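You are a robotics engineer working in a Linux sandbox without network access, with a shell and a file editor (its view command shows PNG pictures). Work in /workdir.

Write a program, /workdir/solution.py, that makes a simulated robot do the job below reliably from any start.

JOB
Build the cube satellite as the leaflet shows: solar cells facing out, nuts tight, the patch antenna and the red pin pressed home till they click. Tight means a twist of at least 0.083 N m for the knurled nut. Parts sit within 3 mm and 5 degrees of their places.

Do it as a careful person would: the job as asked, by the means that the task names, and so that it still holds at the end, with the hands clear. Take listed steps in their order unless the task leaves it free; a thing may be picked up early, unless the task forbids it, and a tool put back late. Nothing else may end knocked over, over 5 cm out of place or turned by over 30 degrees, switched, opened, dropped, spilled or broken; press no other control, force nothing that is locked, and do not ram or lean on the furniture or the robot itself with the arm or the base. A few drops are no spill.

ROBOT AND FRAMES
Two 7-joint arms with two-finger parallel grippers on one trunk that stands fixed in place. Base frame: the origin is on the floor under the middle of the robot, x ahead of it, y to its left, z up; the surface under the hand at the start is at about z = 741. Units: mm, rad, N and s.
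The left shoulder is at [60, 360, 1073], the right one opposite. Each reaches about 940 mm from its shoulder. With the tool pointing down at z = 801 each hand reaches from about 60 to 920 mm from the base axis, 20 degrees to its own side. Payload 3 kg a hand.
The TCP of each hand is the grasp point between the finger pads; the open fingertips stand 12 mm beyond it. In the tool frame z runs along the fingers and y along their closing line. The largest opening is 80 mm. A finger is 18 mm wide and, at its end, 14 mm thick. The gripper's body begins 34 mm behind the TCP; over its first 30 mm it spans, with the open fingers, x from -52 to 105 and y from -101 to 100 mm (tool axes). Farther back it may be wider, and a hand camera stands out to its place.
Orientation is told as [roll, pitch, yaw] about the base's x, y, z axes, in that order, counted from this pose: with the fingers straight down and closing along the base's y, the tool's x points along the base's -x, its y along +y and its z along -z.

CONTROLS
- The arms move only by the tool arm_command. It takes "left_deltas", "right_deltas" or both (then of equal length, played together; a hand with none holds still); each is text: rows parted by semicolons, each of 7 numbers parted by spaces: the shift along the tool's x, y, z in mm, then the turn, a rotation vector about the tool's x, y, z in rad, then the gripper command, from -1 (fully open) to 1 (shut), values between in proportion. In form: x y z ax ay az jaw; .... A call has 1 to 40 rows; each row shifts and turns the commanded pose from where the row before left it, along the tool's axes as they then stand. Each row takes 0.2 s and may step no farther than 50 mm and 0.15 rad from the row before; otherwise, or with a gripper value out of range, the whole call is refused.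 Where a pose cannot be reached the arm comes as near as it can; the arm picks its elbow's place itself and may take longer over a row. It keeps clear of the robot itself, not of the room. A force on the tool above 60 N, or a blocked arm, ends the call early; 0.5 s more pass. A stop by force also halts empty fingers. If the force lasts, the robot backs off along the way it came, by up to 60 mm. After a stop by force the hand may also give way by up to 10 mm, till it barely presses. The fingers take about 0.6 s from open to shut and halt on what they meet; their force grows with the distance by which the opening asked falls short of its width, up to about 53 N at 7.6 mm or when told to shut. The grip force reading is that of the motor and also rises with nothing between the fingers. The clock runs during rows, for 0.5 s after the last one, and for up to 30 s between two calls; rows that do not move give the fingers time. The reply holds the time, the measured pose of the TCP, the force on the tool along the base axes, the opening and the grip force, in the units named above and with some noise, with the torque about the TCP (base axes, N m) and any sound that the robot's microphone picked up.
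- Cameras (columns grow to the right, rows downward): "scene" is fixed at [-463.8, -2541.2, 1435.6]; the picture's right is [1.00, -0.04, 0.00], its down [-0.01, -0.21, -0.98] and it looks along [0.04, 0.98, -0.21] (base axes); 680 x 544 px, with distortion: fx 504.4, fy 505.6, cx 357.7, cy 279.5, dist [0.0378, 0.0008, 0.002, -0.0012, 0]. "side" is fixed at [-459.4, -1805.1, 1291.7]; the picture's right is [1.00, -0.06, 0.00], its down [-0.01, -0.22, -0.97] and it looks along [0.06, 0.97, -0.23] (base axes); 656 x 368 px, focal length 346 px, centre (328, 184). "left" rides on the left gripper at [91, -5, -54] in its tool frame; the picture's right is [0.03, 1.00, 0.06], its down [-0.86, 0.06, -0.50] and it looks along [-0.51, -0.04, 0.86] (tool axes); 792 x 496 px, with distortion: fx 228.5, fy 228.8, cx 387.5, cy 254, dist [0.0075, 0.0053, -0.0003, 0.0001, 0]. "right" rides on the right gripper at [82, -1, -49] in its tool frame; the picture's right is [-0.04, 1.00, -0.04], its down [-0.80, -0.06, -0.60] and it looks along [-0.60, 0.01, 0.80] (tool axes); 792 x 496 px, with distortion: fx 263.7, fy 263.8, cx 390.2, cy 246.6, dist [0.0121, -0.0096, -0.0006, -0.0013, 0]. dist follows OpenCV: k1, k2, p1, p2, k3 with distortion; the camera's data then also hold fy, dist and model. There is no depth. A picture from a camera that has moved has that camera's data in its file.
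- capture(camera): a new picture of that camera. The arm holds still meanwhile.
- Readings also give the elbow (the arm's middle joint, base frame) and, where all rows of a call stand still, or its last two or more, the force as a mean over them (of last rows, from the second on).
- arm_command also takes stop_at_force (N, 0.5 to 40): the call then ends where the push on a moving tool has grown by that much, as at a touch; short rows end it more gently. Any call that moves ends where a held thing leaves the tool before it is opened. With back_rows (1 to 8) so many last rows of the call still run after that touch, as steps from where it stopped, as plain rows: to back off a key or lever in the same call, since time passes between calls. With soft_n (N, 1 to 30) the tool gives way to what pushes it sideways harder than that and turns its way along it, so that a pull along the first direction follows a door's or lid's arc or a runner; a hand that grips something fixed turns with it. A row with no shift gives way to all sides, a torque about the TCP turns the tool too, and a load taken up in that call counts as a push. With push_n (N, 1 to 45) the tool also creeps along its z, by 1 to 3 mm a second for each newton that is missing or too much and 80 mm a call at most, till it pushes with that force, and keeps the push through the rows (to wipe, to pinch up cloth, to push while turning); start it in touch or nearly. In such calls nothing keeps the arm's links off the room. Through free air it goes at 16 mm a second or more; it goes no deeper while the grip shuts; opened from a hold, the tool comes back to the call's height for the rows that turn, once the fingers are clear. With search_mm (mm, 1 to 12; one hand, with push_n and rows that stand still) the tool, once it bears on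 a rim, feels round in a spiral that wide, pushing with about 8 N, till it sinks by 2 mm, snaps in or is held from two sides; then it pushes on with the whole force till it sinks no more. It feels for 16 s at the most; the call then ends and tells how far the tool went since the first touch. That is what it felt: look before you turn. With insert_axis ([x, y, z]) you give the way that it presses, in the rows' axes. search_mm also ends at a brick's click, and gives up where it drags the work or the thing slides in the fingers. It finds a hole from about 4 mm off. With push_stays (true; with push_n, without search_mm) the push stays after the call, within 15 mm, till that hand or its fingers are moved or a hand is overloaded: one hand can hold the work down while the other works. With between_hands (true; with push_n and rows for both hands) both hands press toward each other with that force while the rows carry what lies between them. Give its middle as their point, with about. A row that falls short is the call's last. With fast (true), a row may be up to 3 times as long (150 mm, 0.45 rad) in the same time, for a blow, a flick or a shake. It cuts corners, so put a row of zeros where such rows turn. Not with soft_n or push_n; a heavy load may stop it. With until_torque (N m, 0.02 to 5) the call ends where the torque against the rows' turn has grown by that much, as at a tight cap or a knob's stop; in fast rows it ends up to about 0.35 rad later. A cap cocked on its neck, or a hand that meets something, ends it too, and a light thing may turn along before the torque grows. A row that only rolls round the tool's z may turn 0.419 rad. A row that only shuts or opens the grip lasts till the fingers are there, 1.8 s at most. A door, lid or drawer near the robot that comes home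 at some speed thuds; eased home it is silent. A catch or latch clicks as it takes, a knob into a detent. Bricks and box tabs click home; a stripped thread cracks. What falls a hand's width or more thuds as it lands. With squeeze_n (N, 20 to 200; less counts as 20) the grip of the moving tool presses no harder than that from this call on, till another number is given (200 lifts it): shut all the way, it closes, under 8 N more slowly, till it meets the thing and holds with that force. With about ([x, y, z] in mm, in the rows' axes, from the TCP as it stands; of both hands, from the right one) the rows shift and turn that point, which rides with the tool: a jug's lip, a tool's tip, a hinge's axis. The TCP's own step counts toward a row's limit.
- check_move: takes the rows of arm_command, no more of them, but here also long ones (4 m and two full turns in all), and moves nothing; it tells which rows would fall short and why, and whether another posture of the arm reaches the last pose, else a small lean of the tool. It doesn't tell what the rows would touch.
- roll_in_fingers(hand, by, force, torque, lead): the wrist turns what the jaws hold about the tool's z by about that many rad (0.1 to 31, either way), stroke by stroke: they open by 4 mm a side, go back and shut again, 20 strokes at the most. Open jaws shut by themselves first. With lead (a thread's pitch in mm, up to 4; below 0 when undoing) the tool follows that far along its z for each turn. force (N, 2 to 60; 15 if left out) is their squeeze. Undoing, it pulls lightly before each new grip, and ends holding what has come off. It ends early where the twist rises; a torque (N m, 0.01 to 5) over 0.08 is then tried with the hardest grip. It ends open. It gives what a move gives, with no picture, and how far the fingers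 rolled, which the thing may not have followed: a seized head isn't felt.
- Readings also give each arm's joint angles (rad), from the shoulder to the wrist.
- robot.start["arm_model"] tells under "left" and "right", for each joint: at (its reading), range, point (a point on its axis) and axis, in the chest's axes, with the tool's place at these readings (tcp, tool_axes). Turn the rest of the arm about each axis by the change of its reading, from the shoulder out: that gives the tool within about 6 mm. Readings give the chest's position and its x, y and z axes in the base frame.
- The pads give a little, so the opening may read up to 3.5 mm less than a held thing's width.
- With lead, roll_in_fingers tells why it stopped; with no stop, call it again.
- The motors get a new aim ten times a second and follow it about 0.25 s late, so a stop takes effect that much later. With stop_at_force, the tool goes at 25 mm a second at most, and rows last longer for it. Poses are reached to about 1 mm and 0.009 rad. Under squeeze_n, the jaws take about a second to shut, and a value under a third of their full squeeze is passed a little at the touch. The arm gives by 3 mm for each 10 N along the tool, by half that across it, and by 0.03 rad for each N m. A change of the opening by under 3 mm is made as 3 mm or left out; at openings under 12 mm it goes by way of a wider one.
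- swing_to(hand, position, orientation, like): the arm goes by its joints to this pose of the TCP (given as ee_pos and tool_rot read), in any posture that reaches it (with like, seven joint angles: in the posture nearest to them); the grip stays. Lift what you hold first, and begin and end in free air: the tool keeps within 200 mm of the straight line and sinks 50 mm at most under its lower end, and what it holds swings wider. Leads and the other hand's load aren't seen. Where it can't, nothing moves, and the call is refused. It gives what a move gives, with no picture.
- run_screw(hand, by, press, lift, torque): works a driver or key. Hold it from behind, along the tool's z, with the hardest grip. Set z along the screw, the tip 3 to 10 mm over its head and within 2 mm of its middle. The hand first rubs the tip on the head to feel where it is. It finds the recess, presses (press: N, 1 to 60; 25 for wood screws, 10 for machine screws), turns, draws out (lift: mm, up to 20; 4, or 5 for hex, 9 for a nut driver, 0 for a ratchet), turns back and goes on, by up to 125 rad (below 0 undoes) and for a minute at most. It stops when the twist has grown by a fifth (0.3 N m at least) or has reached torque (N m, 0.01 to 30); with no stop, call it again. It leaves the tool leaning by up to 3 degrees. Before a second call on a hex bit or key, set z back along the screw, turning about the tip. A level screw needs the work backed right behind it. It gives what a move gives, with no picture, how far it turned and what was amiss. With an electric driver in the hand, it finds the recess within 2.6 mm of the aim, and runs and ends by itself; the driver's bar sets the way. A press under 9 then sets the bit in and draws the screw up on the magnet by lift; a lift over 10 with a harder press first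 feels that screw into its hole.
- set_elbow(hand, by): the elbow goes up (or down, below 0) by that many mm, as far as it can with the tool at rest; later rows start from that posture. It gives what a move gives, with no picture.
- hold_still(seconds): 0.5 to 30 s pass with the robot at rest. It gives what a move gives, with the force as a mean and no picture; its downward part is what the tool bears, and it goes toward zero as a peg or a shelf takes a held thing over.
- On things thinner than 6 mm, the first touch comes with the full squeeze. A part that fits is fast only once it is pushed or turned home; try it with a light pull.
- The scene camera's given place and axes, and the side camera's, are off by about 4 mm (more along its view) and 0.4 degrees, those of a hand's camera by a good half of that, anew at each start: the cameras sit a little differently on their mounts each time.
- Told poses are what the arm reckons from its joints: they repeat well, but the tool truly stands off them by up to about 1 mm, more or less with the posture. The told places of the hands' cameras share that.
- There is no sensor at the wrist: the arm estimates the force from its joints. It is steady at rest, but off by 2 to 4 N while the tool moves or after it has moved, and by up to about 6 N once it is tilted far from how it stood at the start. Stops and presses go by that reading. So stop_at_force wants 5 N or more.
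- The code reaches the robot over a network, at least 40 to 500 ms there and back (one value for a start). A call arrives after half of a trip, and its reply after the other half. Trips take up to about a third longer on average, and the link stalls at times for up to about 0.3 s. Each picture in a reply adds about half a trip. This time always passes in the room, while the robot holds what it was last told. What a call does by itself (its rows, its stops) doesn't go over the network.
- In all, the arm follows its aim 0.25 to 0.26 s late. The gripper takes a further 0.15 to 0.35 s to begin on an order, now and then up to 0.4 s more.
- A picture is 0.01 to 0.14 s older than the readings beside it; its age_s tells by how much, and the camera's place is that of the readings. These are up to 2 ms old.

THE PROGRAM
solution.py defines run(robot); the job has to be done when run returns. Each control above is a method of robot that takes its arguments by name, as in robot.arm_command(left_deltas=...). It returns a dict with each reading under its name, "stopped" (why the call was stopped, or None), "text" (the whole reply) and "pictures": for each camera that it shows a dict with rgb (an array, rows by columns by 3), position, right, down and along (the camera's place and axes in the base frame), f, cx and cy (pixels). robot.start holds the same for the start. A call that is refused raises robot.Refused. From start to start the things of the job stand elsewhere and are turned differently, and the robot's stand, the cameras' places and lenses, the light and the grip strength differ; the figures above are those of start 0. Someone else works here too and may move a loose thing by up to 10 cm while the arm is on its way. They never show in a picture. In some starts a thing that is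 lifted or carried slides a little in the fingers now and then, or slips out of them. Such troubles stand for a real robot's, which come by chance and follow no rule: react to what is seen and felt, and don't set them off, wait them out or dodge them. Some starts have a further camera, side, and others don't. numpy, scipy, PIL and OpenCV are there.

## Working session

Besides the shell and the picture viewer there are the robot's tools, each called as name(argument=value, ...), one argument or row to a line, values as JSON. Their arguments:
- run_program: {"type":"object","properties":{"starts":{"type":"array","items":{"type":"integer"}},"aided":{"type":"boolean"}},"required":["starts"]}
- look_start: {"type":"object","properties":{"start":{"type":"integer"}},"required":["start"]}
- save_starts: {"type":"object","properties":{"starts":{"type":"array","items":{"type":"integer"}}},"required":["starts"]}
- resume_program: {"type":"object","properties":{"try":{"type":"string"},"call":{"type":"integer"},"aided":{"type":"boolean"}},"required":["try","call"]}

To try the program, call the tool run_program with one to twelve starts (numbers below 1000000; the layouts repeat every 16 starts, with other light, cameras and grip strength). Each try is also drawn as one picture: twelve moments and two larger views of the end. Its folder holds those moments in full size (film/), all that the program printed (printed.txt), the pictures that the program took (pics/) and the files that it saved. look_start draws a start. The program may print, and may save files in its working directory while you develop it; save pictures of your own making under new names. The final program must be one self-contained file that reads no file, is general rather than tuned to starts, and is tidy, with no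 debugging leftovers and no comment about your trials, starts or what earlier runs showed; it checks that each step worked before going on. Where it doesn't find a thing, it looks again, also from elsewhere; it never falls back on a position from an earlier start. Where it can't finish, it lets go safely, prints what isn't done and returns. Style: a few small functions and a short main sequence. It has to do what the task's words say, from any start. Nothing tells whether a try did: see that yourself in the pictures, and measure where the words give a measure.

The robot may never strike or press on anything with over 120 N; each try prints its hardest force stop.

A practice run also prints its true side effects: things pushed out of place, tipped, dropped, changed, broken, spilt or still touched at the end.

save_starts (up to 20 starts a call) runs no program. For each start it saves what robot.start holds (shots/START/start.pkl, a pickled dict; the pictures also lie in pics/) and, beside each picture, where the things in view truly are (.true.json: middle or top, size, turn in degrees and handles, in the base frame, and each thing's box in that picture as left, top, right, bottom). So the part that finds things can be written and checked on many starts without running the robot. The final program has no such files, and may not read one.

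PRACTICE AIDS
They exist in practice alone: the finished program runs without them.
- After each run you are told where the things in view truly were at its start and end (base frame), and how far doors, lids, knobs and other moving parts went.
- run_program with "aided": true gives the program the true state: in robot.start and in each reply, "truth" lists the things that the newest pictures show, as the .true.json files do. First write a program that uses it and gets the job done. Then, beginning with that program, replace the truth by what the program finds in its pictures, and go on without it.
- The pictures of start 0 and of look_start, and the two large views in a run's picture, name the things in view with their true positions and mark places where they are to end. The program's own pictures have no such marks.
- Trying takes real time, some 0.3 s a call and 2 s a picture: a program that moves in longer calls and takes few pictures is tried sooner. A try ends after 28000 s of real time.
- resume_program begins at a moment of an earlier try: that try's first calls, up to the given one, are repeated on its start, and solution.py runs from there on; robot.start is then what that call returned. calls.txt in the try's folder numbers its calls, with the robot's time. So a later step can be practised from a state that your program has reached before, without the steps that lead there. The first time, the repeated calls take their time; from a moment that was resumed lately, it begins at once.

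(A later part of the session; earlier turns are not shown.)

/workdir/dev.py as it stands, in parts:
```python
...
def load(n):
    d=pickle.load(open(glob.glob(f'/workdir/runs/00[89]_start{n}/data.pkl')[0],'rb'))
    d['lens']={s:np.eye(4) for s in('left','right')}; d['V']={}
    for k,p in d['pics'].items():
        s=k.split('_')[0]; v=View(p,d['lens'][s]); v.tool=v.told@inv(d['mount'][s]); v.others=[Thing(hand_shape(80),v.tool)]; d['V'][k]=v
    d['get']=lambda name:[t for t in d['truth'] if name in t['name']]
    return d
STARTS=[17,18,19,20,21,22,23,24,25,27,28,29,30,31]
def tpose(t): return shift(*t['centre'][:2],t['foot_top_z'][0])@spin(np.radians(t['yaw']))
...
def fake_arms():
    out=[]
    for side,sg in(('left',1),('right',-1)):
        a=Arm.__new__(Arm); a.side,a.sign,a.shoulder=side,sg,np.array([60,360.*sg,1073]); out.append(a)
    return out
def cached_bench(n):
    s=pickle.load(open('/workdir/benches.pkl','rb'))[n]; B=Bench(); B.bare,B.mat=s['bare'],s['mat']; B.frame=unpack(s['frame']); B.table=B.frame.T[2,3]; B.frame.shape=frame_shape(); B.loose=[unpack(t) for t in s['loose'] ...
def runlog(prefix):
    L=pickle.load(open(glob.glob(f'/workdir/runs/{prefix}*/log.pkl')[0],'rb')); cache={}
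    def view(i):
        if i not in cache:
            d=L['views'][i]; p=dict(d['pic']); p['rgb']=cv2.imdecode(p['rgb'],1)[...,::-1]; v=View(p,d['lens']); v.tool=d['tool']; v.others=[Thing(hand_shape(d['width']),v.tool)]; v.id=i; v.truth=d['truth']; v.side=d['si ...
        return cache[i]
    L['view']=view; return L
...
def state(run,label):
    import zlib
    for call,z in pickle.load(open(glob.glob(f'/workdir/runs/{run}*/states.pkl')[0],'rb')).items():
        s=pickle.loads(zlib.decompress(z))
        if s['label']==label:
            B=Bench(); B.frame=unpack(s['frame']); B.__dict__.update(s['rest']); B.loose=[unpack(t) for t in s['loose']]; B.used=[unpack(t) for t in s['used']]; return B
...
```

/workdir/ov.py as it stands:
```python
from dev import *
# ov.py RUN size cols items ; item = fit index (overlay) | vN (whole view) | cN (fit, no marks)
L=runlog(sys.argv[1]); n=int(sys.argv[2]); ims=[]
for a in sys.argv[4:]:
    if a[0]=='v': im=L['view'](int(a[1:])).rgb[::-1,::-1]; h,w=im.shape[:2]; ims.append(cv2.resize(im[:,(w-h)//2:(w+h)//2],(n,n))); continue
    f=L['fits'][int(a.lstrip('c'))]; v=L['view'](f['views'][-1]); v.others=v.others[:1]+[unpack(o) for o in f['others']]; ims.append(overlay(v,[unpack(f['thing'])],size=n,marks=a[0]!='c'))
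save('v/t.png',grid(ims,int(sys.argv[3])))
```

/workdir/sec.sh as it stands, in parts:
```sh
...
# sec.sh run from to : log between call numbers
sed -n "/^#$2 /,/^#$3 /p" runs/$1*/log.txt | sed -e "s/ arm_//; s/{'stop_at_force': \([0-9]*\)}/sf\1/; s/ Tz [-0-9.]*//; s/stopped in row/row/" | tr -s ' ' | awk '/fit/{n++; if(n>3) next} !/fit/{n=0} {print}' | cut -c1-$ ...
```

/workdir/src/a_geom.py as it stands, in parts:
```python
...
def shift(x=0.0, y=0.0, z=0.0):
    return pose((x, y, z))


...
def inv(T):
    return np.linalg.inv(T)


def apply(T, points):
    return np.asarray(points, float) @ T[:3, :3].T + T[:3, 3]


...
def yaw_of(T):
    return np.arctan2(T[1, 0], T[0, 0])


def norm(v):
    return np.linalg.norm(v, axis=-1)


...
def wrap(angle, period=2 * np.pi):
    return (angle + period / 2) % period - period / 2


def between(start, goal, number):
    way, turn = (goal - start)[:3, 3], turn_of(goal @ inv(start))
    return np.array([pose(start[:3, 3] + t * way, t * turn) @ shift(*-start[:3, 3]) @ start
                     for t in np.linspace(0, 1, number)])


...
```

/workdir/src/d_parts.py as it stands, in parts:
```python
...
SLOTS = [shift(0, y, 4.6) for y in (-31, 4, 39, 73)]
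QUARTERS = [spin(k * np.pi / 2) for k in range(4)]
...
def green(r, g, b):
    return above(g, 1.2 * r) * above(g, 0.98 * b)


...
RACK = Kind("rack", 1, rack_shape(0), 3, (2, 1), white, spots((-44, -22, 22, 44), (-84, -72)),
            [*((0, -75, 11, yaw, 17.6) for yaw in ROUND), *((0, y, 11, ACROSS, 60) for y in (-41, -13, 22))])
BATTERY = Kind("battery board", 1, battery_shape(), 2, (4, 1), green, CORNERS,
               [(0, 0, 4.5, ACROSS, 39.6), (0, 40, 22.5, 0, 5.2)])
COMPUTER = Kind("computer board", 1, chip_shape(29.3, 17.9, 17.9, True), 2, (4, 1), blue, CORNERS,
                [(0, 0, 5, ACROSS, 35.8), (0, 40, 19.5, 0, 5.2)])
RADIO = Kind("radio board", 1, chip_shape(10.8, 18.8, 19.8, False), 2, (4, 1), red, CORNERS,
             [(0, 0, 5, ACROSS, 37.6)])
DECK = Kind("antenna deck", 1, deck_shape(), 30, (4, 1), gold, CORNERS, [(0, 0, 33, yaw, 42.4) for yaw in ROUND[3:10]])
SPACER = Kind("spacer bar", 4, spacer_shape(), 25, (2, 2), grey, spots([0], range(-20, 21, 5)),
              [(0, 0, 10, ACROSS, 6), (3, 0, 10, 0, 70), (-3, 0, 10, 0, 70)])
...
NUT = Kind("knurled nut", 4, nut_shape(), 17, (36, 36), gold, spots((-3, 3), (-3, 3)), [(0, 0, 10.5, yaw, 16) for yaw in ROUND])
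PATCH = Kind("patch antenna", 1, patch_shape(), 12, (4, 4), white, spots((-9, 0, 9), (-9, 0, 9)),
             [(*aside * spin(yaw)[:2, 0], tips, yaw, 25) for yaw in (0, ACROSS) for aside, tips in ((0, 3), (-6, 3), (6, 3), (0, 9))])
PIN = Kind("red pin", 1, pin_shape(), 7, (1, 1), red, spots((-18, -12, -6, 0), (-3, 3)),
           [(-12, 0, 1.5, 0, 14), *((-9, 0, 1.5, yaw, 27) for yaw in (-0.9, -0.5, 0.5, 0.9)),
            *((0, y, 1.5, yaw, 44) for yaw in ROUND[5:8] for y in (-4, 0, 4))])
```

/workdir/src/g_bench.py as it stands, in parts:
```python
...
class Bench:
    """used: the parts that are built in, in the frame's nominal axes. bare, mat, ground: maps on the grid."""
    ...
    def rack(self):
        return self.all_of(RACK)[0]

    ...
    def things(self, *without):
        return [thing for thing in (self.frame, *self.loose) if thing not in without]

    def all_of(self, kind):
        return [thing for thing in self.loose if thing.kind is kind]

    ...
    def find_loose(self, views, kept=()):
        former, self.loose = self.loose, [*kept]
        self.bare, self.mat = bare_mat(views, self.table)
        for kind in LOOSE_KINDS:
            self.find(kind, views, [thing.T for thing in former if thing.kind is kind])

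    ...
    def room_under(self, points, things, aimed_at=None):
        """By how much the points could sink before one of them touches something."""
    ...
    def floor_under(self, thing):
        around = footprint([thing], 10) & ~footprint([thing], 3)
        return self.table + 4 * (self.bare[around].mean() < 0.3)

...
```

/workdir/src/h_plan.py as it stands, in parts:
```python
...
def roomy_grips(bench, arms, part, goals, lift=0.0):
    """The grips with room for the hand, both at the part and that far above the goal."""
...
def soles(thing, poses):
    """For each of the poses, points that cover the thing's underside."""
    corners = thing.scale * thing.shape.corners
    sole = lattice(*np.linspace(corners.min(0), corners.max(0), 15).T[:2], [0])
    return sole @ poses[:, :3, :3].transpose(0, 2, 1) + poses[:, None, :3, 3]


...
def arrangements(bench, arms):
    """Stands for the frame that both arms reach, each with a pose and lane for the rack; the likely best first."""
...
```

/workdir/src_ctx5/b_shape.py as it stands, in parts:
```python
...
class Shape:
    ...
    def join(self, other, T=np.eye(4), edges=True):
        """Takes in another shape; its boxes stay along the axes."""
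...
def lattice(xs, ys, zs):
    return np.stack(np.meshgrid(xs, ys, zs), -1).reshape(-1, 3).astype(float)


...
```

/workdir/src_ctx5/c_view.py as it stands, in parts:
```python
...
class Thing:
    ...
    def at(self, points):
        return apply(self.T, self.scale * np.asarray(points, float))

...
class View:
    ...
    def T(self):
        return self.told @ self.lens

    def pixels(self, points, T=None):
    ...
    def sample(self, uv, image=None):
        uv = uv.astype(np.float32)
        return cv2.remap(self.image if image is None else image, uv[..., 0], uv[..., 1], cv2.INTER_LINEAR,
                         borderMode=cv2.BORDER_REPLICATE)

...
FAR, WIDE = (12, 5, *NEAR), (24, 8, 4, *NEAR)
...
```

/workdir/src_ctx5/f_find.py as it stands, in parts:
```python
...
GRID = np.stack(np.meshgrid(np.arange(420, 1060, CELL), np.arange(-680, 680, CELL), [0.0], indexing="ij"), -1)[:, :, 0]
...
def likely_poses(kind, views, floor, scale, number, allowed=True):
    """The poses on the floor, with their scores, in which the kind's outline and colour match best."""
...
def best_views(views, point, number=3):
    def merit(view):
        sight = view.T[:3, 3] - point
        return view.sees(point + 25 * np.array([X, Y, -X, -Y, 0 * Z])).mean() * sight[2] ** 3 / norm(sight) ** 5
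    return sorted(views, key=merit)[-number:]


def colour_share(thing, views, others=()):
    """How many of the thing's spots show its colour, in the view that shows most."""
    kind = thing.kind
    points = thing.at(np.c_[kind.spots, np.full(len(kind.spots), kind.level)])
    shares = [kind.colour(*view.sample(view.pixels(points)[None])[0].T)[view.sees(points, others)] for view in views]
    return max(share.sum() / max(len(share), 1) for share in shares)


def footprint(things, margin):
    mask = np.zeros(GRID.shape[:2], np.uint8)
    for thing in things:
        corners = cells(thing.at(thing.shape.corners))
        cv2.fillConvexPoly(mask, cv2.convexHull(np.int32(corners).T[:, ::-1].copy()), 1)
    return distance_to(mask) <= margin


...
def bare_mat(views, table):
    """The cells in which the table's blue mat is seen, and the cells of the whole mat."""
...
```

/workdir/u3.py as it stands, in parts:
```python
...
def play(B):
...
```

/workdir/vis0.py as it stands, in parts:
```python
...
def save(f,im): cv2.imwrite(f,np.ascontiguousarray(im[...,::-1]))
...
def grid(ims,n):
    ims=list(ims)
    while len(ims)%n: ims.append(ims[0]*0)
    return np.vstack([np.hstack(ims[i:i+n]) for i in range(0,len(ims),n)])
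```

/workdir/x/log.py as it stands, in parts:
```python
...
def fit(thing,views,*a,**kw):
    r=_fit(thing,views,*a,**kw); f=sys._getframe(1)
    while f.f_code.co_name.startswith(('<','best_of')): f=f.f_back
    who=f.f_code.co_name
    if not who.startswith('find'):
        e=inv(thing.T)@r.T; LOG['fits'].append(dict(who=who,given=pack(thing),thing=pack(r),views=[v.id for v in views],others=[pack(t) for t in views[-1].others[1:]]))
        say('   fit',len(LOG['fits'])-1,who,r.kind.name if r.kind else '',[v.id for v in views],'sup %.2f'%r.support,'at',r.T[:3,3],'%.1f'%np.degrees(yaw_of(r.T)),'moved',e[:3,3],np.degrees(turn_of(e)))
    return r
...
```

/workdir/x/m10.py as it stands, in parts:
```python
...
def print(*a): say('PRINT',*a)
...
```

```bash
cd /workdir; grep -E "nut p|PRINT| roll " runs/028_start35/log.txt | sed "s/{'by[^}]*}//; s/ F \[[^]]*\]//" | tr -s ' ' | awk '/nut pre/{n++; if(n>2) next} / roll /{m++; if(m>2 && $0 !~ /stopped/) next} {print}' | cut -c1-330; n=$(grep -n "nut probe" runs/028_start35/log.txt | tail -1 | cut -d: -f1); tail -n +$n runs/028_start35/log.txt | sed -e "s/ arm_//; s/{'stop_at_force': \([0-9]*\)}/sf\1/; s/ Tz [-0-9.]*//; s/stopped in row/row/" | tr -s ' ' | awk '/fit/{n++; if(n>1) next} !/fit/{n=0} {print}' | grep -v view | cut -c1-150 | tail -n +2
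```

```text
 nut pre [] frame [([649.0, 90.0, 809.0], -91.0)] q7 -0.717 t 619.4 real 504
#270 l roll [677.7 121.1 877.7] Tz 0.09 w 24.6 0.0 fingers rolled: 1.396 | strokes: 2
 nut post False [] frame [([648.0, 90.0, 809.0], -91.0)] q7 -2.053 t 627.0 real 527
 nut pre [] frame [([648.0, 90.0, 809.0], -91.0)] q7 -0.693 t 630.1 real 528
#273 l roll [677.4 121.3 877.2] Tz 0.01 w 24.6 0.1 fingers rolled: 1.396 | strokes: 2
 nut post False [] frame [([649.0, 90.0, 809.0], -91.0)] q7 -2.053 t 637.7 real 552
 nut post False [] frame [([649.0, 90.0, 809.0], -91.0)] q7 -2.053 t 648.4 real 576
 nut post False [] frame [([649.0, 90.0, 809.0], -91.0)] q7 -2.053 t 659.1 real 602
 nut post False [] frame [([649.0, 91.0, 809.0], -91.0)] q7 -2.049 t 669.8 real 625
 nut post False [] frame [([648.0, 91.0, 809.0], -91.0)] q7 -2.053 t 680.2 real 646
 nut post False [] frame [([648.0, 91.0, 809.0], -91.0)] q7 -2.042 t 690.6 real 670
 nut post False [] frame [([649.0, 91.0, 809.0], -92.0)] q7 -2.051 t 701.0 real 692
 nut post False [] frame [([649.0, 91.0, 809.0], -91.0)] q7 -2.047 t 711.7 real 718
 nut post False [] frame [([649.0, 91.0, 809.0], -92.0)] q7 -2.046 t 722.1 real 743
 nut post False [] frame [([649.0, 92.0, 809.0], -92.0)] q7 -2.046 t 732.5 real 767
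 nut post False [] frame [([649.0, 92.0, 809.0], -92.0)] q7 -2.046 t 742.9 real 794
 nut post False [] frame [([649.0, 92.0, 809.0], -92.0)] q7 -2.049 t 753.3 real 819
#309 l roll [678.7 122.5 877.7] Tz -0.03 w 24.6 0.1 fingers rolled: 0.82 | strokes: 2 | stopped: the twist at the wrist rose to the torque asked for
 nut post True [] frame [([649.0, 92.0, 809.0], -92.0)] q7 -0.948 t 773.0 real 875
 nut probe [0.19, 0.17, 0.12, 0.15, 0.13, 0.12, 0.02, 0.06] [0.11, 0.19, 0.13, 0.09, 0.17, 0.21, 0.26, 0.23, 0.12, 0.17, 0.19, 0.15, 0.11, 0.13, 0.15, 0.16] [] frame [([649.0, 92.0, 809.0], -92.0)] q7 -1.065 t 798.4 real 946
 nut post False [(23.0, [859.0, 875.0])] frame [([650.0, 92.0, 809.0], -91.0)] q7 -0.496 t 878.1 real 1084
 nut post False [(303.0, [859.0, 875.0])] frame [([650.0, 92.0, 809.0], -91.0)] q7 -0.496 t 889.2 real 1111
 nut post False [(223.0, [858.0, 875.0])] frame [([650.0, 92.0, 809.0], -92.0)] q7 -0.494 t 900.0 real 1139
 nut post False [(143.0, [858.0, 875.0])] frame [([650.0, 92.0, 809.0], -92.0)] q7 -0.489 t 910.4 real 1163
 nut post False [(61.0, [858.0, 874.0])] frame [([650.0, 92.0, 809.0], -91.0)] q7 -0.487 t 920.8 real 1190
 nut post False [(341.0, [858.0, 874.0])] frame [([650.0, 92.0, 809.0], -91.0)] q7 -0.492 t 931.3 real 1217
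 nut post False [(260.0, [858.0, 874.0])] frame [([650.0, 92.0, 809.0], -91.0)] q7 -0.49 t 942.0 real 1247
 nut post False [(180.0, [858.0, 874.0])] frame [([650.0, 92.0, 809.0], -91.0)] q7 -0.489 t 952.5 real 1275
 nut post False [(100.0, [858.0, 874.0])] frame [([650.0, 92.0, 809.0], -91.0)] q7 -0.487 t 962.9 real 1302
 nut post False [(19.0, [857.0, 874.0])] frame [([650.0, 92.0, 809.0], -91.0)] q7 -0.492 t 973.7 real 1331
 nut post False [(299.0, [857.0, 874.0])] frame [([650.0, 92.0, 809.0], -91.0)] q7 -0.49 t 984.4 real 1356
 nut post False [(219.0, [857.0, 873.0])] frame [([650.0, 92.0, 809.0], -91.0)] q7 -0.492 t 997.2 real 1384
 nut post False [(138.0, [857.0, 873.0])] frame [([650.0, 92.0, 809.0], -91.0)] q7 -0.489 t 1007.7 real 1411
 nut post False [(63.0, [857.0, 873.0])] frame [([650.0, 92.0, 809.0], -91.0)] q7 -0.487 t 1019.6 real 1443
#405 l roll [681.6 59.8 878. ] Tz 0.08 w 23.7 0.0 fingers rolled: 0.035 | strokes: 2 | stopped: the twist at the wrist rose to the torque asked for
 nut post True [(68.0, [857.0, 873.0])] frame [([650.0, 92.0, 809.0], -92.0)] q7 0.792 t 1034.7 real 1474
 nut probe [-0.01, 0.06, 0.0, -0.01, 0.01, 0.04, 0.05, 0.04] [0.1, 0.14, 0.19, 0.15, 0.22, 0.23, 0.3, 0.28, 0.23, 0.22, 0.3, 0.18, 0.24, 0.28, 0.25, 0.26] [(51.0, [857.0, 873.0])] frame [([650.0, 92.0, 809.0], -92.0)] q7 0.684 t 1060.5 real 1547
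#435 l [681.9 59.3 908. ] F [-0.1 -0.7 1.2] w 21.1 0.1 
#436 l [ 421.3 480.3 1081. ] F [1. 0.8 1.2] w 21.1 0.1 
#437 r [631.3 -38.7 805.9] F [-0.3 -0.1 0.7] w 72.0 0.1 
 fit 38 follow red pin [37] sup 0.67 at [630.66 -39.11 747.43] 141.6 moved [-0.45 0.6 -0. ] [ 0. -0. -0.09]
#439 r [631.3 -38.6 786.5] F [-0.2 -0.9 0. ] w 49.9 0.1 
#440 r sf10 [631.1 -39. 760.7] F [ 0.2 -2.2 0.9] w 49.9 0.1 
#441 r {'squeeze_n': 200} [631.1 -38.9 760.7] F [ 0.4 -2.3 1.1] w 41.3 32.5 
#442 r [621.1 -80. 840.5] F [-0.8 0.2 -0.1] w 41.3 31.7 
#443 r sf12 [620.5 -79.9 760.7] F [-0.3 -0.7 2.5] w 41.3 32.8 
#444 r [620.5 -79.9 760.7] F [-0.5 -0.8 0.7] w 50.6 0.1 
#445 r [620.9 -80.1 810.8] F [ 0.1 0.1 -0.7] w 50.6 0.0 
#446 r [621. -80.2 810.8] F [ 0.2 0.2 -0.6] w 80.0 0.1 
 fit 40 follow red pin [38] sup 0.33 at [619.23 -80.6 747.52] 97.3 moved [-0.51 0.84 0. ] [-0. 0. 0.61]
#448 r [623.6 -91.6 808.3] F [-1.1 0.5 0.7] w 42.9 0.0 
 fit 42 follow red pin [39] sup 0.64 at [621.91 -79.87 747.52] 96.8 moved [ 0.44 0.12 -0. ] [ 0. 0. -2.35]
#450 r [623.6 -91.8 788. ] F [-2.1 0.6 0.2] w 21.1 0.1 
#451 r sf10 [623.3 -91.3 763.4] F [-2.5 0.9 -0.5] w 21.1 0.0 
#452 r {'squeeze_n': 200} [623.2 -91.3 763.4] F [-2.2 0.9 -0.2] w 12.2 32.4 
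#453 r [615.4 84.3 914.5] F [-0.5 0.8 1.3] w 12.2 32.1 
 fit 44 firm red pin [40] sup 0.52 at [615.78 100.36 903.01] 171.7 moved [ 0.1 -0.26 0.15] [ 0.16 0.02 -0.17]
#455 l [ 450.5 156.5 1003. ] F [2.3 0.6 0.5] w 21.1 0.0 
#457 l [ 418.6 479.5 1079.7] F [1.9 0.8 1.5] w 21.1 0.0 
 fit 47 watch frame [41] sup 0.69 at [651.18 92.73 747.08] -91.9 moved [ 0. 0. -0.] [ 0. -0. 0.]
#458 r [617. 84.5 902.1] F [-1.9 1.2 0.1] w 12.2 32.3 
#459 r sf12 [616.3 84.3 892.8] F [-1.8 -0.8 0.5] w 12.2 32.4 row 2 (right hand): FORCE
#460 r [616.6 84.3 914. ] F [-1.7 0. -0.2] w 12.2 32.3 
 fit 61 firm red pin [42] sup 0.36 at [617.32 100.9 903.05] 125.0 moved [0.04 0.45 0.09] [-0.15 0.01 0.16]
#462 l [ 448.8 155.1 1003. ] F [0.5 1.7 2.1] w 21.1 0.1 
#464 l [ 420.3 480. 1080.2] F [ 1.2 0.1 -0.5] w 21.1 0.0 
 fit 64 watch frame [43] sup 0.67 at [651.25 92.77 747.18] -92.0 moved [ 0. 0. -0.] [ 0. -0. 0.]
#465 r [616.9 84.9 902.4] F [-2.6 1. -0.1] w 12.2 31.7 
#466 r [616.1 85.1 903.3] F [-1.3 0.6 1.2] w 12.2 32.0 
#467 r sf12 [616.1 85.5 887. ] F [-3. 1.2 3.6] w 12.2 31.6 
#468 r [616.4 85.2 885.2] F [-1.9 0.6 -0.3] w 22.1 0.0 
#469 r [616. 85.2 935.1] F [-0.8 -0.3 0. ] w 22.1 0.0 
#470 r [616.2 85.2 935.2] F [-1. -0.3 0. ] w 80.0 0.1 
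#471 r [617.2 100.5 957.4] F [ 0.6 -1.2 -0.1] w 0.0 24.8 
#472 r [617.3 100.5 957.4] F [ 0.7 -0.1 -0.2] w 0.0 24.3 
#473 r sf8 [617.4 101. 903.8] F [ 0.8 -0.7 -0.1] w 0.0 24.3 row 2 (right hand): FORCE
#474 r {'push_n': 15} [617.9 101.5 899.6] F [-0.3 -4.3 14.8] w 0.0 24.8 heard: snap
#475 r [616.8 100.2 944.8] F [-0.4 -1.5 0.7] w 0.0 25.0 
#476 r [617.2 101.3 956.6] F [-0.8 -1.5 0.2] w 0.0 25.3 
#477 r [617.2 101.1 957.1] F [ 0.5 -0.2 -1.5] w 80.0 0.0 
 true satellite frame [650.0, 92.0, 809.0] -92.0 0 [747.0, 870.0]
#478 r [ 416.5 -479.1 1078.4] F [-1.5 -0.5 -1.2] w 80.0 0.0 
#479 l [736.3 416.3 811.9] F [1.2 0.2 2.6] w 54.1 0.1 
 fit 78 follow patch antenna [44] sup 0.94 at [735.39 416.28 751.77] 52.8 moved [-0.3 -0.51 -0.02] [-0. 0. 1.13]
#481 l [734.5 416.3 792. ] F [2.1 1.7 2.9] w 32.0 0.1 
#482 l sf10 [734.4 415.9 766.5] F [2.1 0.8 3.1] w 32.0 0.0 
#483 l {'squeeze_n': 200} [734.3 416. 766.6] F [2.1 0.7 3.2] w 23.4 32.3 
#484 l [650.4 92.6 908.9] F [1.5 0.3 2.4] w 23.4 32.1 
 fit 80 firm patch antenna [45] sup 0.75 at [651.32 92.43 894.28] -2.2 moved [ 0.17 -0.1 -0.09] [ 0.01 0.03 -0.21]
#486 l [649.6 93. 897.1] F [1.8 0.5 2.1] w 23.4 32.2 
#487 l sf12 [649.8 92.5 885.2] F [1. 1.4 7.2] w 23.4 31.9 
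#488 l [649.7 92.4 885.2] F [1.2 0.9 2.2] w 31.4 0.1 
#489 l [649.6 92.3 932.6] F [1.4 1.2 2.3] w 31.4 0.0 
#490 l [649.7 92.6 932.7] F [1.3 1.3 2.3] w 80.0 0.1 
#491 l [651. 92.7 952.7] F [1.1 1.2 1.8] w 0.0 24.4 
#492 l [651. 92.7 952.7] F [1.1 1.1 2. ] w 0.0 24.2 
#493 l sf8 [651. 92.1 894.3] F [2. 0.3 2.3] w 0.0 24.9 row 3 (left hand): FORCE
#494 l {'push_n': 15} [651.2 92. 894. ] F [-1.7 3.4 16.5] w 0.0 24.9 
#495 l {'push_n': 30} [650.9 92.1 892.9] F [-4.4 5.9 29.2] w 0.0 25.0 heard: snap
#496 l [650.9 92.1 937.5] F [ 1.2 1.1 -0.7] w 0.0 25.2 
#497 l [650.7 92.1 952.7] F [2.6 0.4 0.2] w 0.0 24.8 
#498 l [650.7 92.2 952.6] F [2.6 0.5 0.3] w 80.0 0.0 
 true satellite frame [650.0, 92.0, 809.0] -92.0 0 [747.0, 870.0]
```

```bash
cd /workdir && export OMP_NUM_THREADS=1; grep -h heard runs/027*/log.txt | cut -c1-200; grep -E "fit (39|41|43|44|4[89]|5[0-9]|60|61|65) " runs/028_start35/log.txt | cut -c1-150 | tr -s ' '; python3 ov.py 028 330 4 39 41 43 44 48 61 65 v41
```

```text
 fit 39 follow red pin [37] sup 0.67 at [630.64 -39.17 747.44] 141.8 moved [-0.47 0.66 0. ] [ 0. -0. 0.1]
 fit 41 follow red pin [38] sup 0.77 at [622.09 -80.29 747.52] 99.2 moved [-0.53 -2.05 0. ] [-0. 0. 2.46]
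 fit 43 follow red pin [39] sup 0.76 at [621.32 -79.93 747.52] 99.8 moved [0.48 0.7 0. ] [-0. 0. 0.66]
 fit 44 firm red pin [40] sup 0.52 at [615.78 100.36 903.01] 171.7 moved [ 0.1 -0.26 0.15] [ 0.16 0.02 -0.17]
 fit 48 firm red pin [40, 41] sup 0.63 at [615.92 100.94 903.32] 171.2 moved [-0.21 -0.15 -0.44] [ 0.13 0.02 -0.15]
 fit 49 best_slid red pin [40, 41] sup 0.63 at [615.86 101.31 903.87] 96.2 moved [ 0.38 -0.22 -0.01] [-0.17 -0.09 -0.35]
 fit 50 best_slid red pin [40, 41] sup 0.66 at [615.86 101.13 903.4 ] 112.7 moved [-0.29 -0.21 -0.63] [-0.13 1.02 -0.26]
 fit 51 best_slid red pin [40, 41] sup 0.53 at [616.1 100.68 902.82] -92.9 moved [-0.86 0.05 -0.97] [0.09 0.29 0.14]
 fit 52 best_slid red pin [40, 41] sup 0.66 at [615.84 101.01 903.63] 99.2 moved [-2.39 -0.24 0.1 ] [-0.19 -0.92 -0.4 ]
 fit 53 best_slid red pin [40, 41] sup 0.53 at [615.83 101.08 902.6 ] -115.9 moved [-2.49 -0.25 -0.58] [-0.22 -1.46 -0.43]
 fit 54 best_slid red pin [40, 41] sup 0.49 at [615.79 100.25 901.67] -97.4 moved [-2.68 -0.26 -0.4 ] [-0.18 -1.65 -0.33]
 fit 55 best_slid red pin [40, 41] sup 0.36 at [616.43 101.05 900.23] 96.8 moved [-1.99 0.35 0.07] [-0.09 -2.09 -0.09]
 fit 56 best_slid red pin [40, 41] sup 0.31 at [616.39 100.94 898.72] -105.6 moved [-1.61 0.32 -0.46] [-0.09 -1.24 -0.08]
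 fit 57 best_slid red pin [40, 41] sup 0.35 at [616.23 99.98 898.31] -95.1 moved [-2.3 0.2 -0.18] [-0.1 -1.75 -0.11]
 fit 58 best_slid red pin [40, 41] sup 0.22 at [616.38 100.77 898.22] 92.5 moved [-3. 0.31 0.28] [-0.03 -1.51 0.02]
 fit 59 best_slid red pin [40, 41] sup 0.34 at [616.32 100.72 896.62] -96.7 moved [-2.51 0.26 -0.23] [-0. -1.82 0.06]
 fit 60 best_slid red pin [40, 41] sup 0.38 at [616.18 99.76 895.17] -94.7 moved [-2.15 0.16 0.04] [-0.08 -2.02 -0.09]
 fit 61 firm red pin [42] sup 0.36 at [617.32 100.9 903.05] 125.0 moved [0.04 0.45 0.09] [-0.15 0.01 0.16]
 fit 65 firm red pin [42, 43] sup 0.56 at [617.31 101.07 903.13] 108.1 moved [-0.03 0.43 -0.07] [-0.25 0.03 0.27]
```

View /workdir/v/t.png

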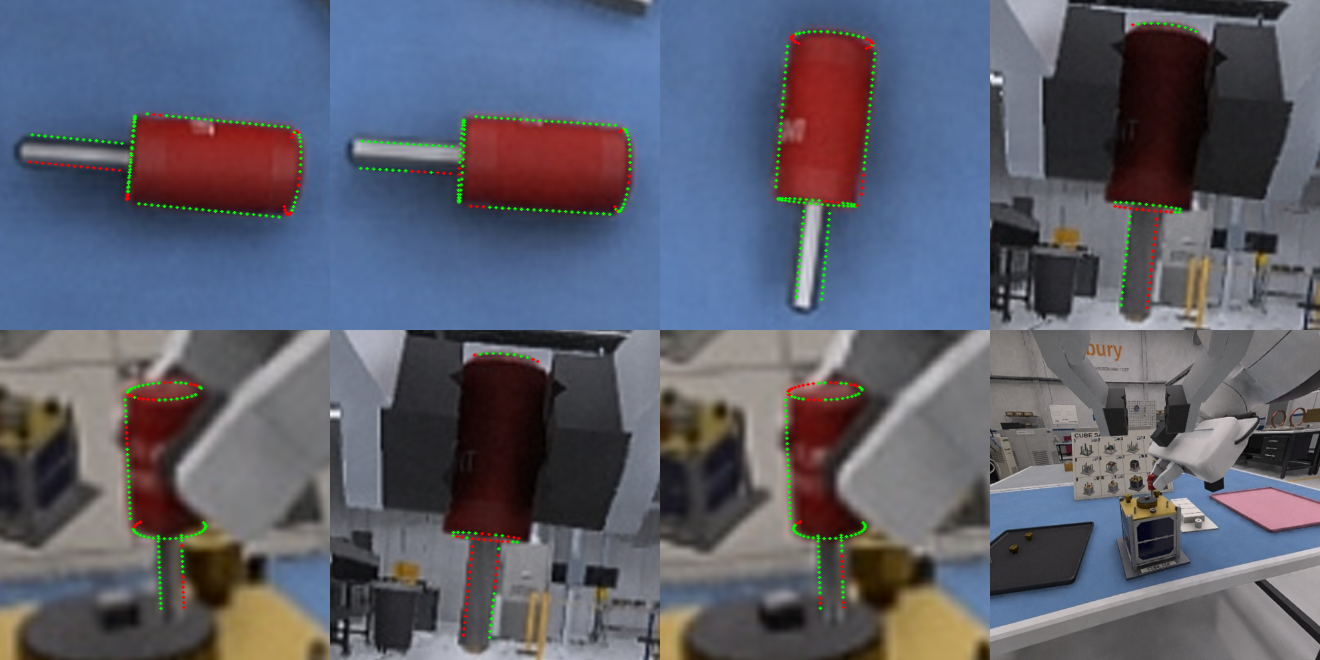

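```bash
cd /workdir && export OMP_NUM_THREADS=1
grep -E "STATE|PRINT|follow rack" runs/027_start36/log.txt | awk '/fit/{n++; if(n%2==0) next} {print}' | cut -c1-120 | tr -s ' ' | head -50; cat > u5.py <<'E'
from dev import *
A=fake_arms()
B=state('027_start36','step10')
print([(t.kind.name,t.T[:2,3].round()) for t in B.things()],B.rack_home[:2,3],np.degrees([yaw_of(B.rack.T),yaw_of(B.rack_home)]))
for g in list(roomy_grips(B,A,B.rack,[B.rack_home]))[:6]:
    way=between(g.part.T,g.goal,13); so=np.vstack(list(soles(g.part,way))); sk=np.vstack(list(map(g.skin,way)))
    print(g.arm.side,g.tool[:3,3].round(),round(g.cost,1),[sorted((round(float(B.room_under(p,[t] if t else [])),1),t.kind.name[:4] if t else '') for t in B.things(B.rack)+[None])[:1] for p in(so,sk)])
import u3
ims=[]
for B in state('027_start36','survey'),:
    ok,row,im=u3.play(B); print(row); ims.append(im)
B=cached_bench(0); u3.best_arrangement=lambda B,A:arrangements(B,A)[0][1:]; ims.append(u3.play(B)[2])
save('v/t.png',grid(ims,2))
E
python3 u5.py
```

```text
=== STATE survey call 31 t 61.0 45.5 real 95
PRINT Looking again, as there is no room for the frame and the rack within reach
PRINT Looking again, as there is no room for the frame and the rack within reach
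 fit 8 follow rack [26] sup 0.75 at [780.82 -38.46 732.74] -73.1 moved [-0.24 0.4 0.12] [-0. 0. 0.02]
 fit 10 follow rack [27] sup 0.78 at [756.27 19.79 732.63] -25.4 moved [ 0.34 -0.07 0.18] [-0. 0. -0.29]
=== STATE arranged call 73 t 214.7 234.4 real 441
=== STATE step0 call 87 t 261.9 239.3 real 463
=== STATE step1 call 101 t 266.0 288.9 real 484
=== STATE step2 call 114 t 266.0 311.2 real 504
=== STATE step3 call 131 t 349.4 340.6 real 534
=== STATE step4 call 145 t 353.5 376.6 real 557
=== STATE step5 call 158 t 353.5 399.7 real 580
=== STATE step6 call 171 t 426.8 404.9 real 605
 fit 139 follow rack [49] sup 0.91 at [756.2 19.63 732.6 ] -25.3 moved [ 0. -0.18 -0.03] [-0. 0. 0.06]
=== STATE step7 call 188 t 455.4 466.9 real 663
 fit 173 follow rack [52] sup 0.87 at [755.57 18.42 732.56] -25.3 moved [-0.06 -1.36 -0.04] [-0. 0. 0.01]
=== STATE step8 call 205 t 512.7 500.7 real 716
 fit 207 follow rack [55] sup 0.87 at [755.49 18.05 732.47] -25.3 moved [ 0.09 -0.37 -0.09] [ 0. 0. -0.05]
=== STATE step9 call 221 t 552.4 540.7 real 770
 fit 241 follow rack [58] sup 0.93 at [755.61 17.94 732.42] -25.3 moved [ 0.15 -0.04 -0.06] [ 0. 0. -0.]
=== STATE step10 call 237 t 596.9 585.5 real 824
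PRINT Looking again, as the rack cannot be slid to its place
PRINT Looking again, as the rack cannot be slid to its place
PRINT Looking again, as the rack cannot be slid to its place
[('frame', array([620., 101.])), ('rack', array([756.,  18.])), ('antenna deck', array([599., 403.])), ('patch antenna', array([ 720., -345.])), ('knurled nut', array([ 741., -300.])), ('knurled nut', array([ 767., -336.])), ('knurled nut', array([ 804., -330.])), ('knurled nut', array([ 722., -246.])), ('red pin', array([650., -80.]))] [1046.645   27.849] [-25.347  81.216]
TROUBLE there is no room for the frame and the rack within reach 11s
```

View /workdir/v/t.png

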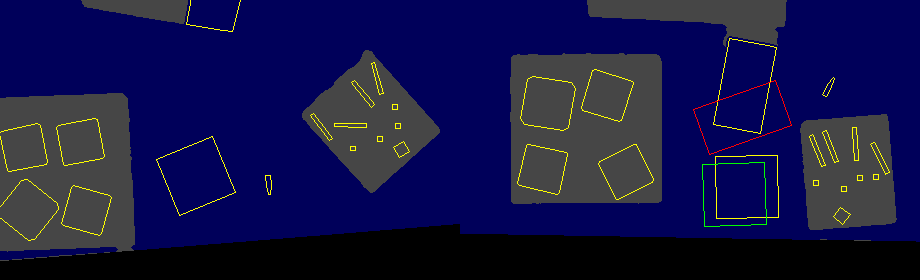

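```bash
cd /workdir && export OMP_NUM_THREADS=1; cat t9.py; python3 - <<'E'
import pickle
s=pickle.load(open('benches.pkl','rb')); print(s[17].keys())
c=pickle.load(open('cals2.pkl','rb')); print(list(c)[:3])
E
head -c 600 truth_all.txt
```

```text
from dev import *
import time
K={'battery':BATTERY,'computer':COMPUTER,'radio':RADIO,'deck':DECK,'spacer':SPACER,'nut':NUT,'patch':PATCH,'safety':PIN,'rack':RACK}
C=pickle.load(open('cals2.pkl','rb'))
def one(n):
    cv2.setNumThreads(1)
    d=load(n); t=d['get']('frame')[0]; t0=time.time(); b=Bench()
    b.find_frame([d['V'][k] for k in('left_start','left_side','left_mid')]); e=inv(tpose(t))@b.frame.T
    row=['F %.2f %s %.0f ds%.1f'%(b.frame.support,e[:3,3].round(0),np.degrees(yaw_of(e)),b.scale*130-t['size'][0])]; t1=time.time()
    for s in('left','right'): d['lens'][s][:]=C[n,s][0]
    b.frame.T=(C[n,'left'][1]+C[n,'right'][1])/2; b.frame.scale=s=(C[n,'left'][2]+C[n,'right'][2])/2
    V=[v for k,v in d['V'].items() if k.split('_')[1] in('start','side','mid')]
    b.map_ground(V)
    for k in LOOSE_KINDS: b.find(k,V)
    im=sum(a*w[...,None]**3 for a,w in[from_above(v,b.table) for v in V])/(1e-6+sum(from_above(v,b.table)[1]**3 for v in V))[...,None]; im=im.astype(np.uint8)
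    im[b.bare]=(0,0,120); im[b.ground==11]=(0,255,0); im[b.ground>11,0]=255; im[~b.mat]//=2
    for name,k in K.items():
        tr=[tpose(t) for t in d['get'](name)]
        if name=='rack': tr=[tpose(min(d['get']('solar'),key=lambda t:t['centre'][0]))@shift(0,31*s,-5)]
        o=[]
        for th in b.all_of(k):
            e=[inv(T)@th.T for T in tr if norm(T[:2,3]-th.T[:2,3])<12]
            bad=e and(norm(e[0][:3,3])>2.6 or abs(wrap(yaw_of(e[0]),2*np.pi/k.turns[1]))>.1)
            o.append('%d%s'%(100*th.support,'?' if not e else '!%s%.0f'%(e[0][:3,3].round(0),np.degrees(yaw_of(e[0]))) if bad else ''))
            e=k.shape.edges; e=e[abs(e[:,2]-k.level)<7.5]; im[cells(th.at(e[:,:3]))]=(255,255,0)
        row.append(name[:3]+':'+','.join(o)+(' MISSING' if len(o)<k.count else ''))
    print(n,' '.join(row),'%.0f+%.0fs'%(t1-t0,time.time()-t1),flush=True); return im[::-1,::-1][:,40:-40]
from multiprocessing import Pool
ims=Pool(2).map(one,[int(a) for a in sys.argv[1:]] or STARTS,1)
save('v/t.png',grid(ims,3))
dict_keys(['bare', 'mat', 'frame', 'loose'])
[(17, 'left'), (17, 'right'), (18, 'left')]
== start 0 [525.4, 157.9, 1056.8] [0.0, 0.0, 0.0] [510.5, -234.4, 1000.1] [0.0, 0.002, 0.0] [0.1, -0.0, 1073.1] [('scene', (544, 680, 3), 504.4), ('right', (496, 792, 3), 263.7), ('left', (496, 792, 3), 228.5), ('side', (368, 656, 3), 345.5)]
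   antenna deck [812.0, 284.0, 769.0] [98.0, 98.0, 48.0] 80.0 0 [745.0, 793.0] 
   battery board [829.0, 164.0, 759.0] [86.0, 86.0, 29.0] -17.0 0 [745.0, 774.0] 
   computer board [681.0, 295.0, 759.0] [86.0, 86.0, 29.0] 168.0 0 [745.0, 774.0] 
   knurled nut [642.0, -310.0, 754.0] [16.0, 16.0, 17.0] 131.0 0 [745.0, 762.0] 
   knurled nut [654.0, -253.0, 
```

```bash
cd /workdir && export OMP_NUM_THREADS=1; cat > t10.py <<'E'
from dev import *
# detection regression: args = old survey numbers or run prefixes
import time
K={'battery':BATTERY,'computer':COMPUTER,'radio':RADIO,'deck':DECK,'spacer':SPACER,'nut':NUT,'patch':PATCH,'safety':PIN,'rack':RACK}
C=pickle.load(open('cals2.pkl','rb'))
def data(n):
    b=Bench()
    if '_' not in n:
        n=int(n); d=load(n); b.frame=cached_bench(n).frame; truth=d['truth']
        for s in('left','right'): d['lens'][s][:]=C[n,s][0]
        V=[v for k,v in d['V'].items() if k.split('_')[1] in('start','side','mid')]
    else:
        L=runlog(n); V=[L['view'](i) for i in range(6)]; b.frame=state(n,'survey').frame; truth=[t for v in L['views'][:16] for t in v['truth'] or []]
    b.table=b.frame.T[2,3]; return b,V,truth
def one(n):
    cv2.setNumThreads(1); b,V,truth=data(n); t0=time.time(); b.find_loose(V); row=[]
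    for name,k in K.items():
        tr=[tpose(t) for t in truth if name in t['name']]
        if name=='rack' and truth: tr=[tpose(min((t for t in truth if 'solar' in t['name']),key=lambda t:t['centre'][0]))@shift(0,31*b.scale,-5)]
        o=[]
        for th in b.all_of(k):
            e=[inv(T)@th.T for T in tr if norm(T[:2,3]-th.T[:2,3])<12]
            bad=e and(norm(e[0][:3,3])>3 or abs(wrap(yaw_of(e[0]),2*np.pi/k.turns[1]))>.1)
            o.append('%d%s'%(100*th.support,'?' if not e and truth else '!%s%.0f'%(e[0][:3,3].round(0),np.degrees(yaw_of(e[0]))) if bad else ''))
        row.append(name[:3]+':'+','.join(o)+(' MISSING' if len(o)<k.count else ''))
    print(n,' '.join(row),'%.0fs'%(time.time()-t0),flush=True)
ALL=[*map(str,STARTS),'026_start32','027_start33','027_start34','027_start35','027_start36']
if __name__=='__main__':
    from multiprocessing import Pool
    Pool(2).map(one,sys.argv[1:] or ALL,1)
E
cat > t11.py <<'E'
from t10 import *
for n in ALL:
    b,V,truth=data(n); b.bare,b.mat=bare_mat(V,b.table); tr=tpose(min((t for t in truth if 'solar' in t['name']),key=lambda t:t['centre'][0]))@shift(0,31*b.scale,-5); row=[n]
    for turns in(1,1),(2,1):
        RACK.turns=turns
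        row+=[' '.join('%.2f%s'%(s,'*' if norm(T[:2,3]-tr[:2,3])<12 else '') for s,T in likely_poses(RACK,V,b.table+2,b.scale,4,b.mat&~footprint([b.frame],2))),'|']
    print(*row,round(GRID[b.mat][:,0].max()))
E
python3 t11.py
```

```text
17 0.28* 0.19 0.19 0.18 | 0.25* 0.19 0.18 0.18 | 1058
18 0.29* 0.23 0.22 0.22 | 0.29* 0.22 0.22 0.22 | 1058
19 0.33* 0.21 0.20 0.19 | 0.30* 0.18 0.18 0.17 | 1058
20 0.29* 0.21 0.19 0.19 | 0.28* 0.21 0.19 0.18 | 1058
21 0.34* 0.22 0.20 0.20 | 0.33* 0.18 0.18 0.17 | 1058
22 0.30* 0.20 0.20 0.20 | 0.30* 0.20 0.20 0.19 | 1058
23 0.33* 0.25 0.20 0.19 | 0.33* 0.25 0.18 0.18 | 1058
24 0.25* 0.17 0.16 0.16 | 0.21* 0.15 0.14 0.14 | 1058
25 0.31* 0.20 0.20 0.20 | 0.25* 0.20 0.20 0.17 | 1058
27 0.31* 0.22 0.22 0.22 | 0.22 0.22 0.22 0.21* | 1058
28 0.31* 0.25 0.25 0.22 | 0.31* 0.21 0.21 0.21 | 1058
29 0.30* 0.20 0.18 0.18 | 0.27* 0.20 0.18 0.18 | 1058
30 0.30* 0.21 0.19 0.19 | 0.29* 0.18 0.17 0.17 | 1058
31 0.30* 0.22 0.22 0.21 | 0.24* 0.21 0.18 0.17 | 1058
026_start32 0.29* 0.22 0.21 0.19 | 0.28* 0.21 0.18 0.18 | 1058
027_start33 0.27* 0.23 0.22 0.20 | 0.27* 0.22 0.22 0.19 | 1058
027_start34 0.33* 0.20 0.19 0.19 | 0.33* 0.20 0.17 0.16 | 1058
027_start35 0.27* 0.23 0.21 0.20 | 0.24* 0.19 0.18 0.17 | 1058
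027_start36 0.32* 0.23 0.23 0.22 | 0.28* 0.23 0.21 0.21 | 1058
```

```bash
cd /workdir && export OMP_NUM_THREADS=1; cat > t11.py <<'E'
from t10 import *
RACK.turns=(1,1)
def tops(th,near):
    pts=np.vstack([th.at(apply(s,lattice(range(-40,41,10),[0],[93.5]))) for s in SLOTS]); out=[]
    for v in near:
        g=cv2.dilate(green(*cv2.split(v.image)).astype(np.float32),np.ones((5,5))); out.append(v.sample(v.pixels(pts)[None],g).mean())
    return max(out)
for n in ALL:
    b,V,truth=data(n); b.bare,b.mat=bare_mat(V,b.table); tr=tpose(min((t for t in truth if 'solar' in t['name']),key=lambda t:t['centre'][0]))@shift(0,31*b.scale,-5); row=[n[-2:]]
    for s,T in likely_poses(RACK,V,b.table+2,b.scale,4,b.mat&~footprint([b.frame],2)):
        th=Thing(RACK.shape,T,b.scale,RACK); fl=b.floor_under(th)-b.table; T[2,3]=b.table+fl; near=best_views(V,T[:3,3]); r=[fit(replace(th,T=T@q),near,reaches=FAR[1:],others=b.things()) for q in QUARTERS[::2]]
        row+=['%s%d z%d %d/%d c%d |'%('*' if norm(T[:2,3]-tr[:2,3])<12 else '',T[0,3],fl,100*r[0].support,100*r[1].support,100*colour_share(r[0],V))]
    print(*row)
E
python3 t11.py
```

```text
17 *828 z0 79/79 c100 | 1058 z4 26/33 c100 | 860 z0 30/35 c100 | 776 z0 42/69 c71 |
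18 *734 z0 61/51 c100 | 788 z0 38/46 c93 | 768 z4 15/10 c63 | 744 z0 26/34 c85 |
19 *760 z0 63/49 c100 | 670 z4 20/25 c69 | 804 z0 26/26 c100 | 1054 z0 26/19 c100 |
20 *778 z0 56/49 c100 | 1052 z0 48/51 c100 | 1042 z0 41/52 c100 | 752 z0 37/28 c87 |
21 *790 z0 80/71 c100 | 826 z0 40/51 c100 | 636 z4 23/31 c74 | 838 z0 34/38 c100 |
22 *742 z0 78/75 c100 | 574 z0 18/14 c90 | 542 z0 18/24 c92 | 1048 z0 46/37 c100 |
23 *842 z0 78/69 c100 | 876 z0 30/31 c100 | 906 z0 29/32 c73 | 658 z0 22/25 c50 |
24 *832 z0 75/68 c100 | 662 z0 33/23 c100 | 692 z0 21/11 c76 | 808 z0 43/43 c96 |
25 *834 z0 64/62 c100 | 870 z0 22/26 c100 | 582 z0 21/29 c88 | 622 z0 27/27 c88 |
27 *742 z0 69/62 c100 | 642 z0 14/13 c84 | 602 z0 35/18 c80 | 1052 z0 33/77 c100 |
28 *792 z0 64/54 c100 | 758 z0 55/37 c51 | 850 z0 13/15 c82 | 824 z0 28/38 c100 |
29 *822 z0 83/74 c100 | 1046 z0 58/49 c100 | 1054 z0 50/38 c100 | 1058 z0 47/39 c100 |
30 *798 z0 72/81 c100 | 834 z0 23/27 c100 | 1058 z0 24/27 c100 | 682 z4 21/16 c48 |
31 *812 z0 73/65 c100 | 830 z0 38/37 c100 | 844 z0 33/33 c100 | 1052 z0 21/20 c100 |
32 *846 z0 77/64 c100 | 884 z0 39/49 c100 | 874 z0 38/41 c100 | 660 z0 43/32 c63 |
33 *828 z0 75/71 c100 | 634 z0 23/36 c77 | 678 z0 23/14 c79 | 1050 z0 48/67 c100 |
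34 *734 z0 78/59 c100 | 1048 z0 56/46 c100 | 1056 z0 42/43 c100 | 622 z0 24/24 c100 |
35 *760 z0 68/58 c100 | 670 z4 33/30 c67 | 716 z0 44/33 c95 | 808 z0 26/20 c83 |
36 *780 z0 64/55 c100 | 1042 z0 37/65 c86 | 1052 z0 41/40 c100 | 1052 z0 23/22 c100 |
```

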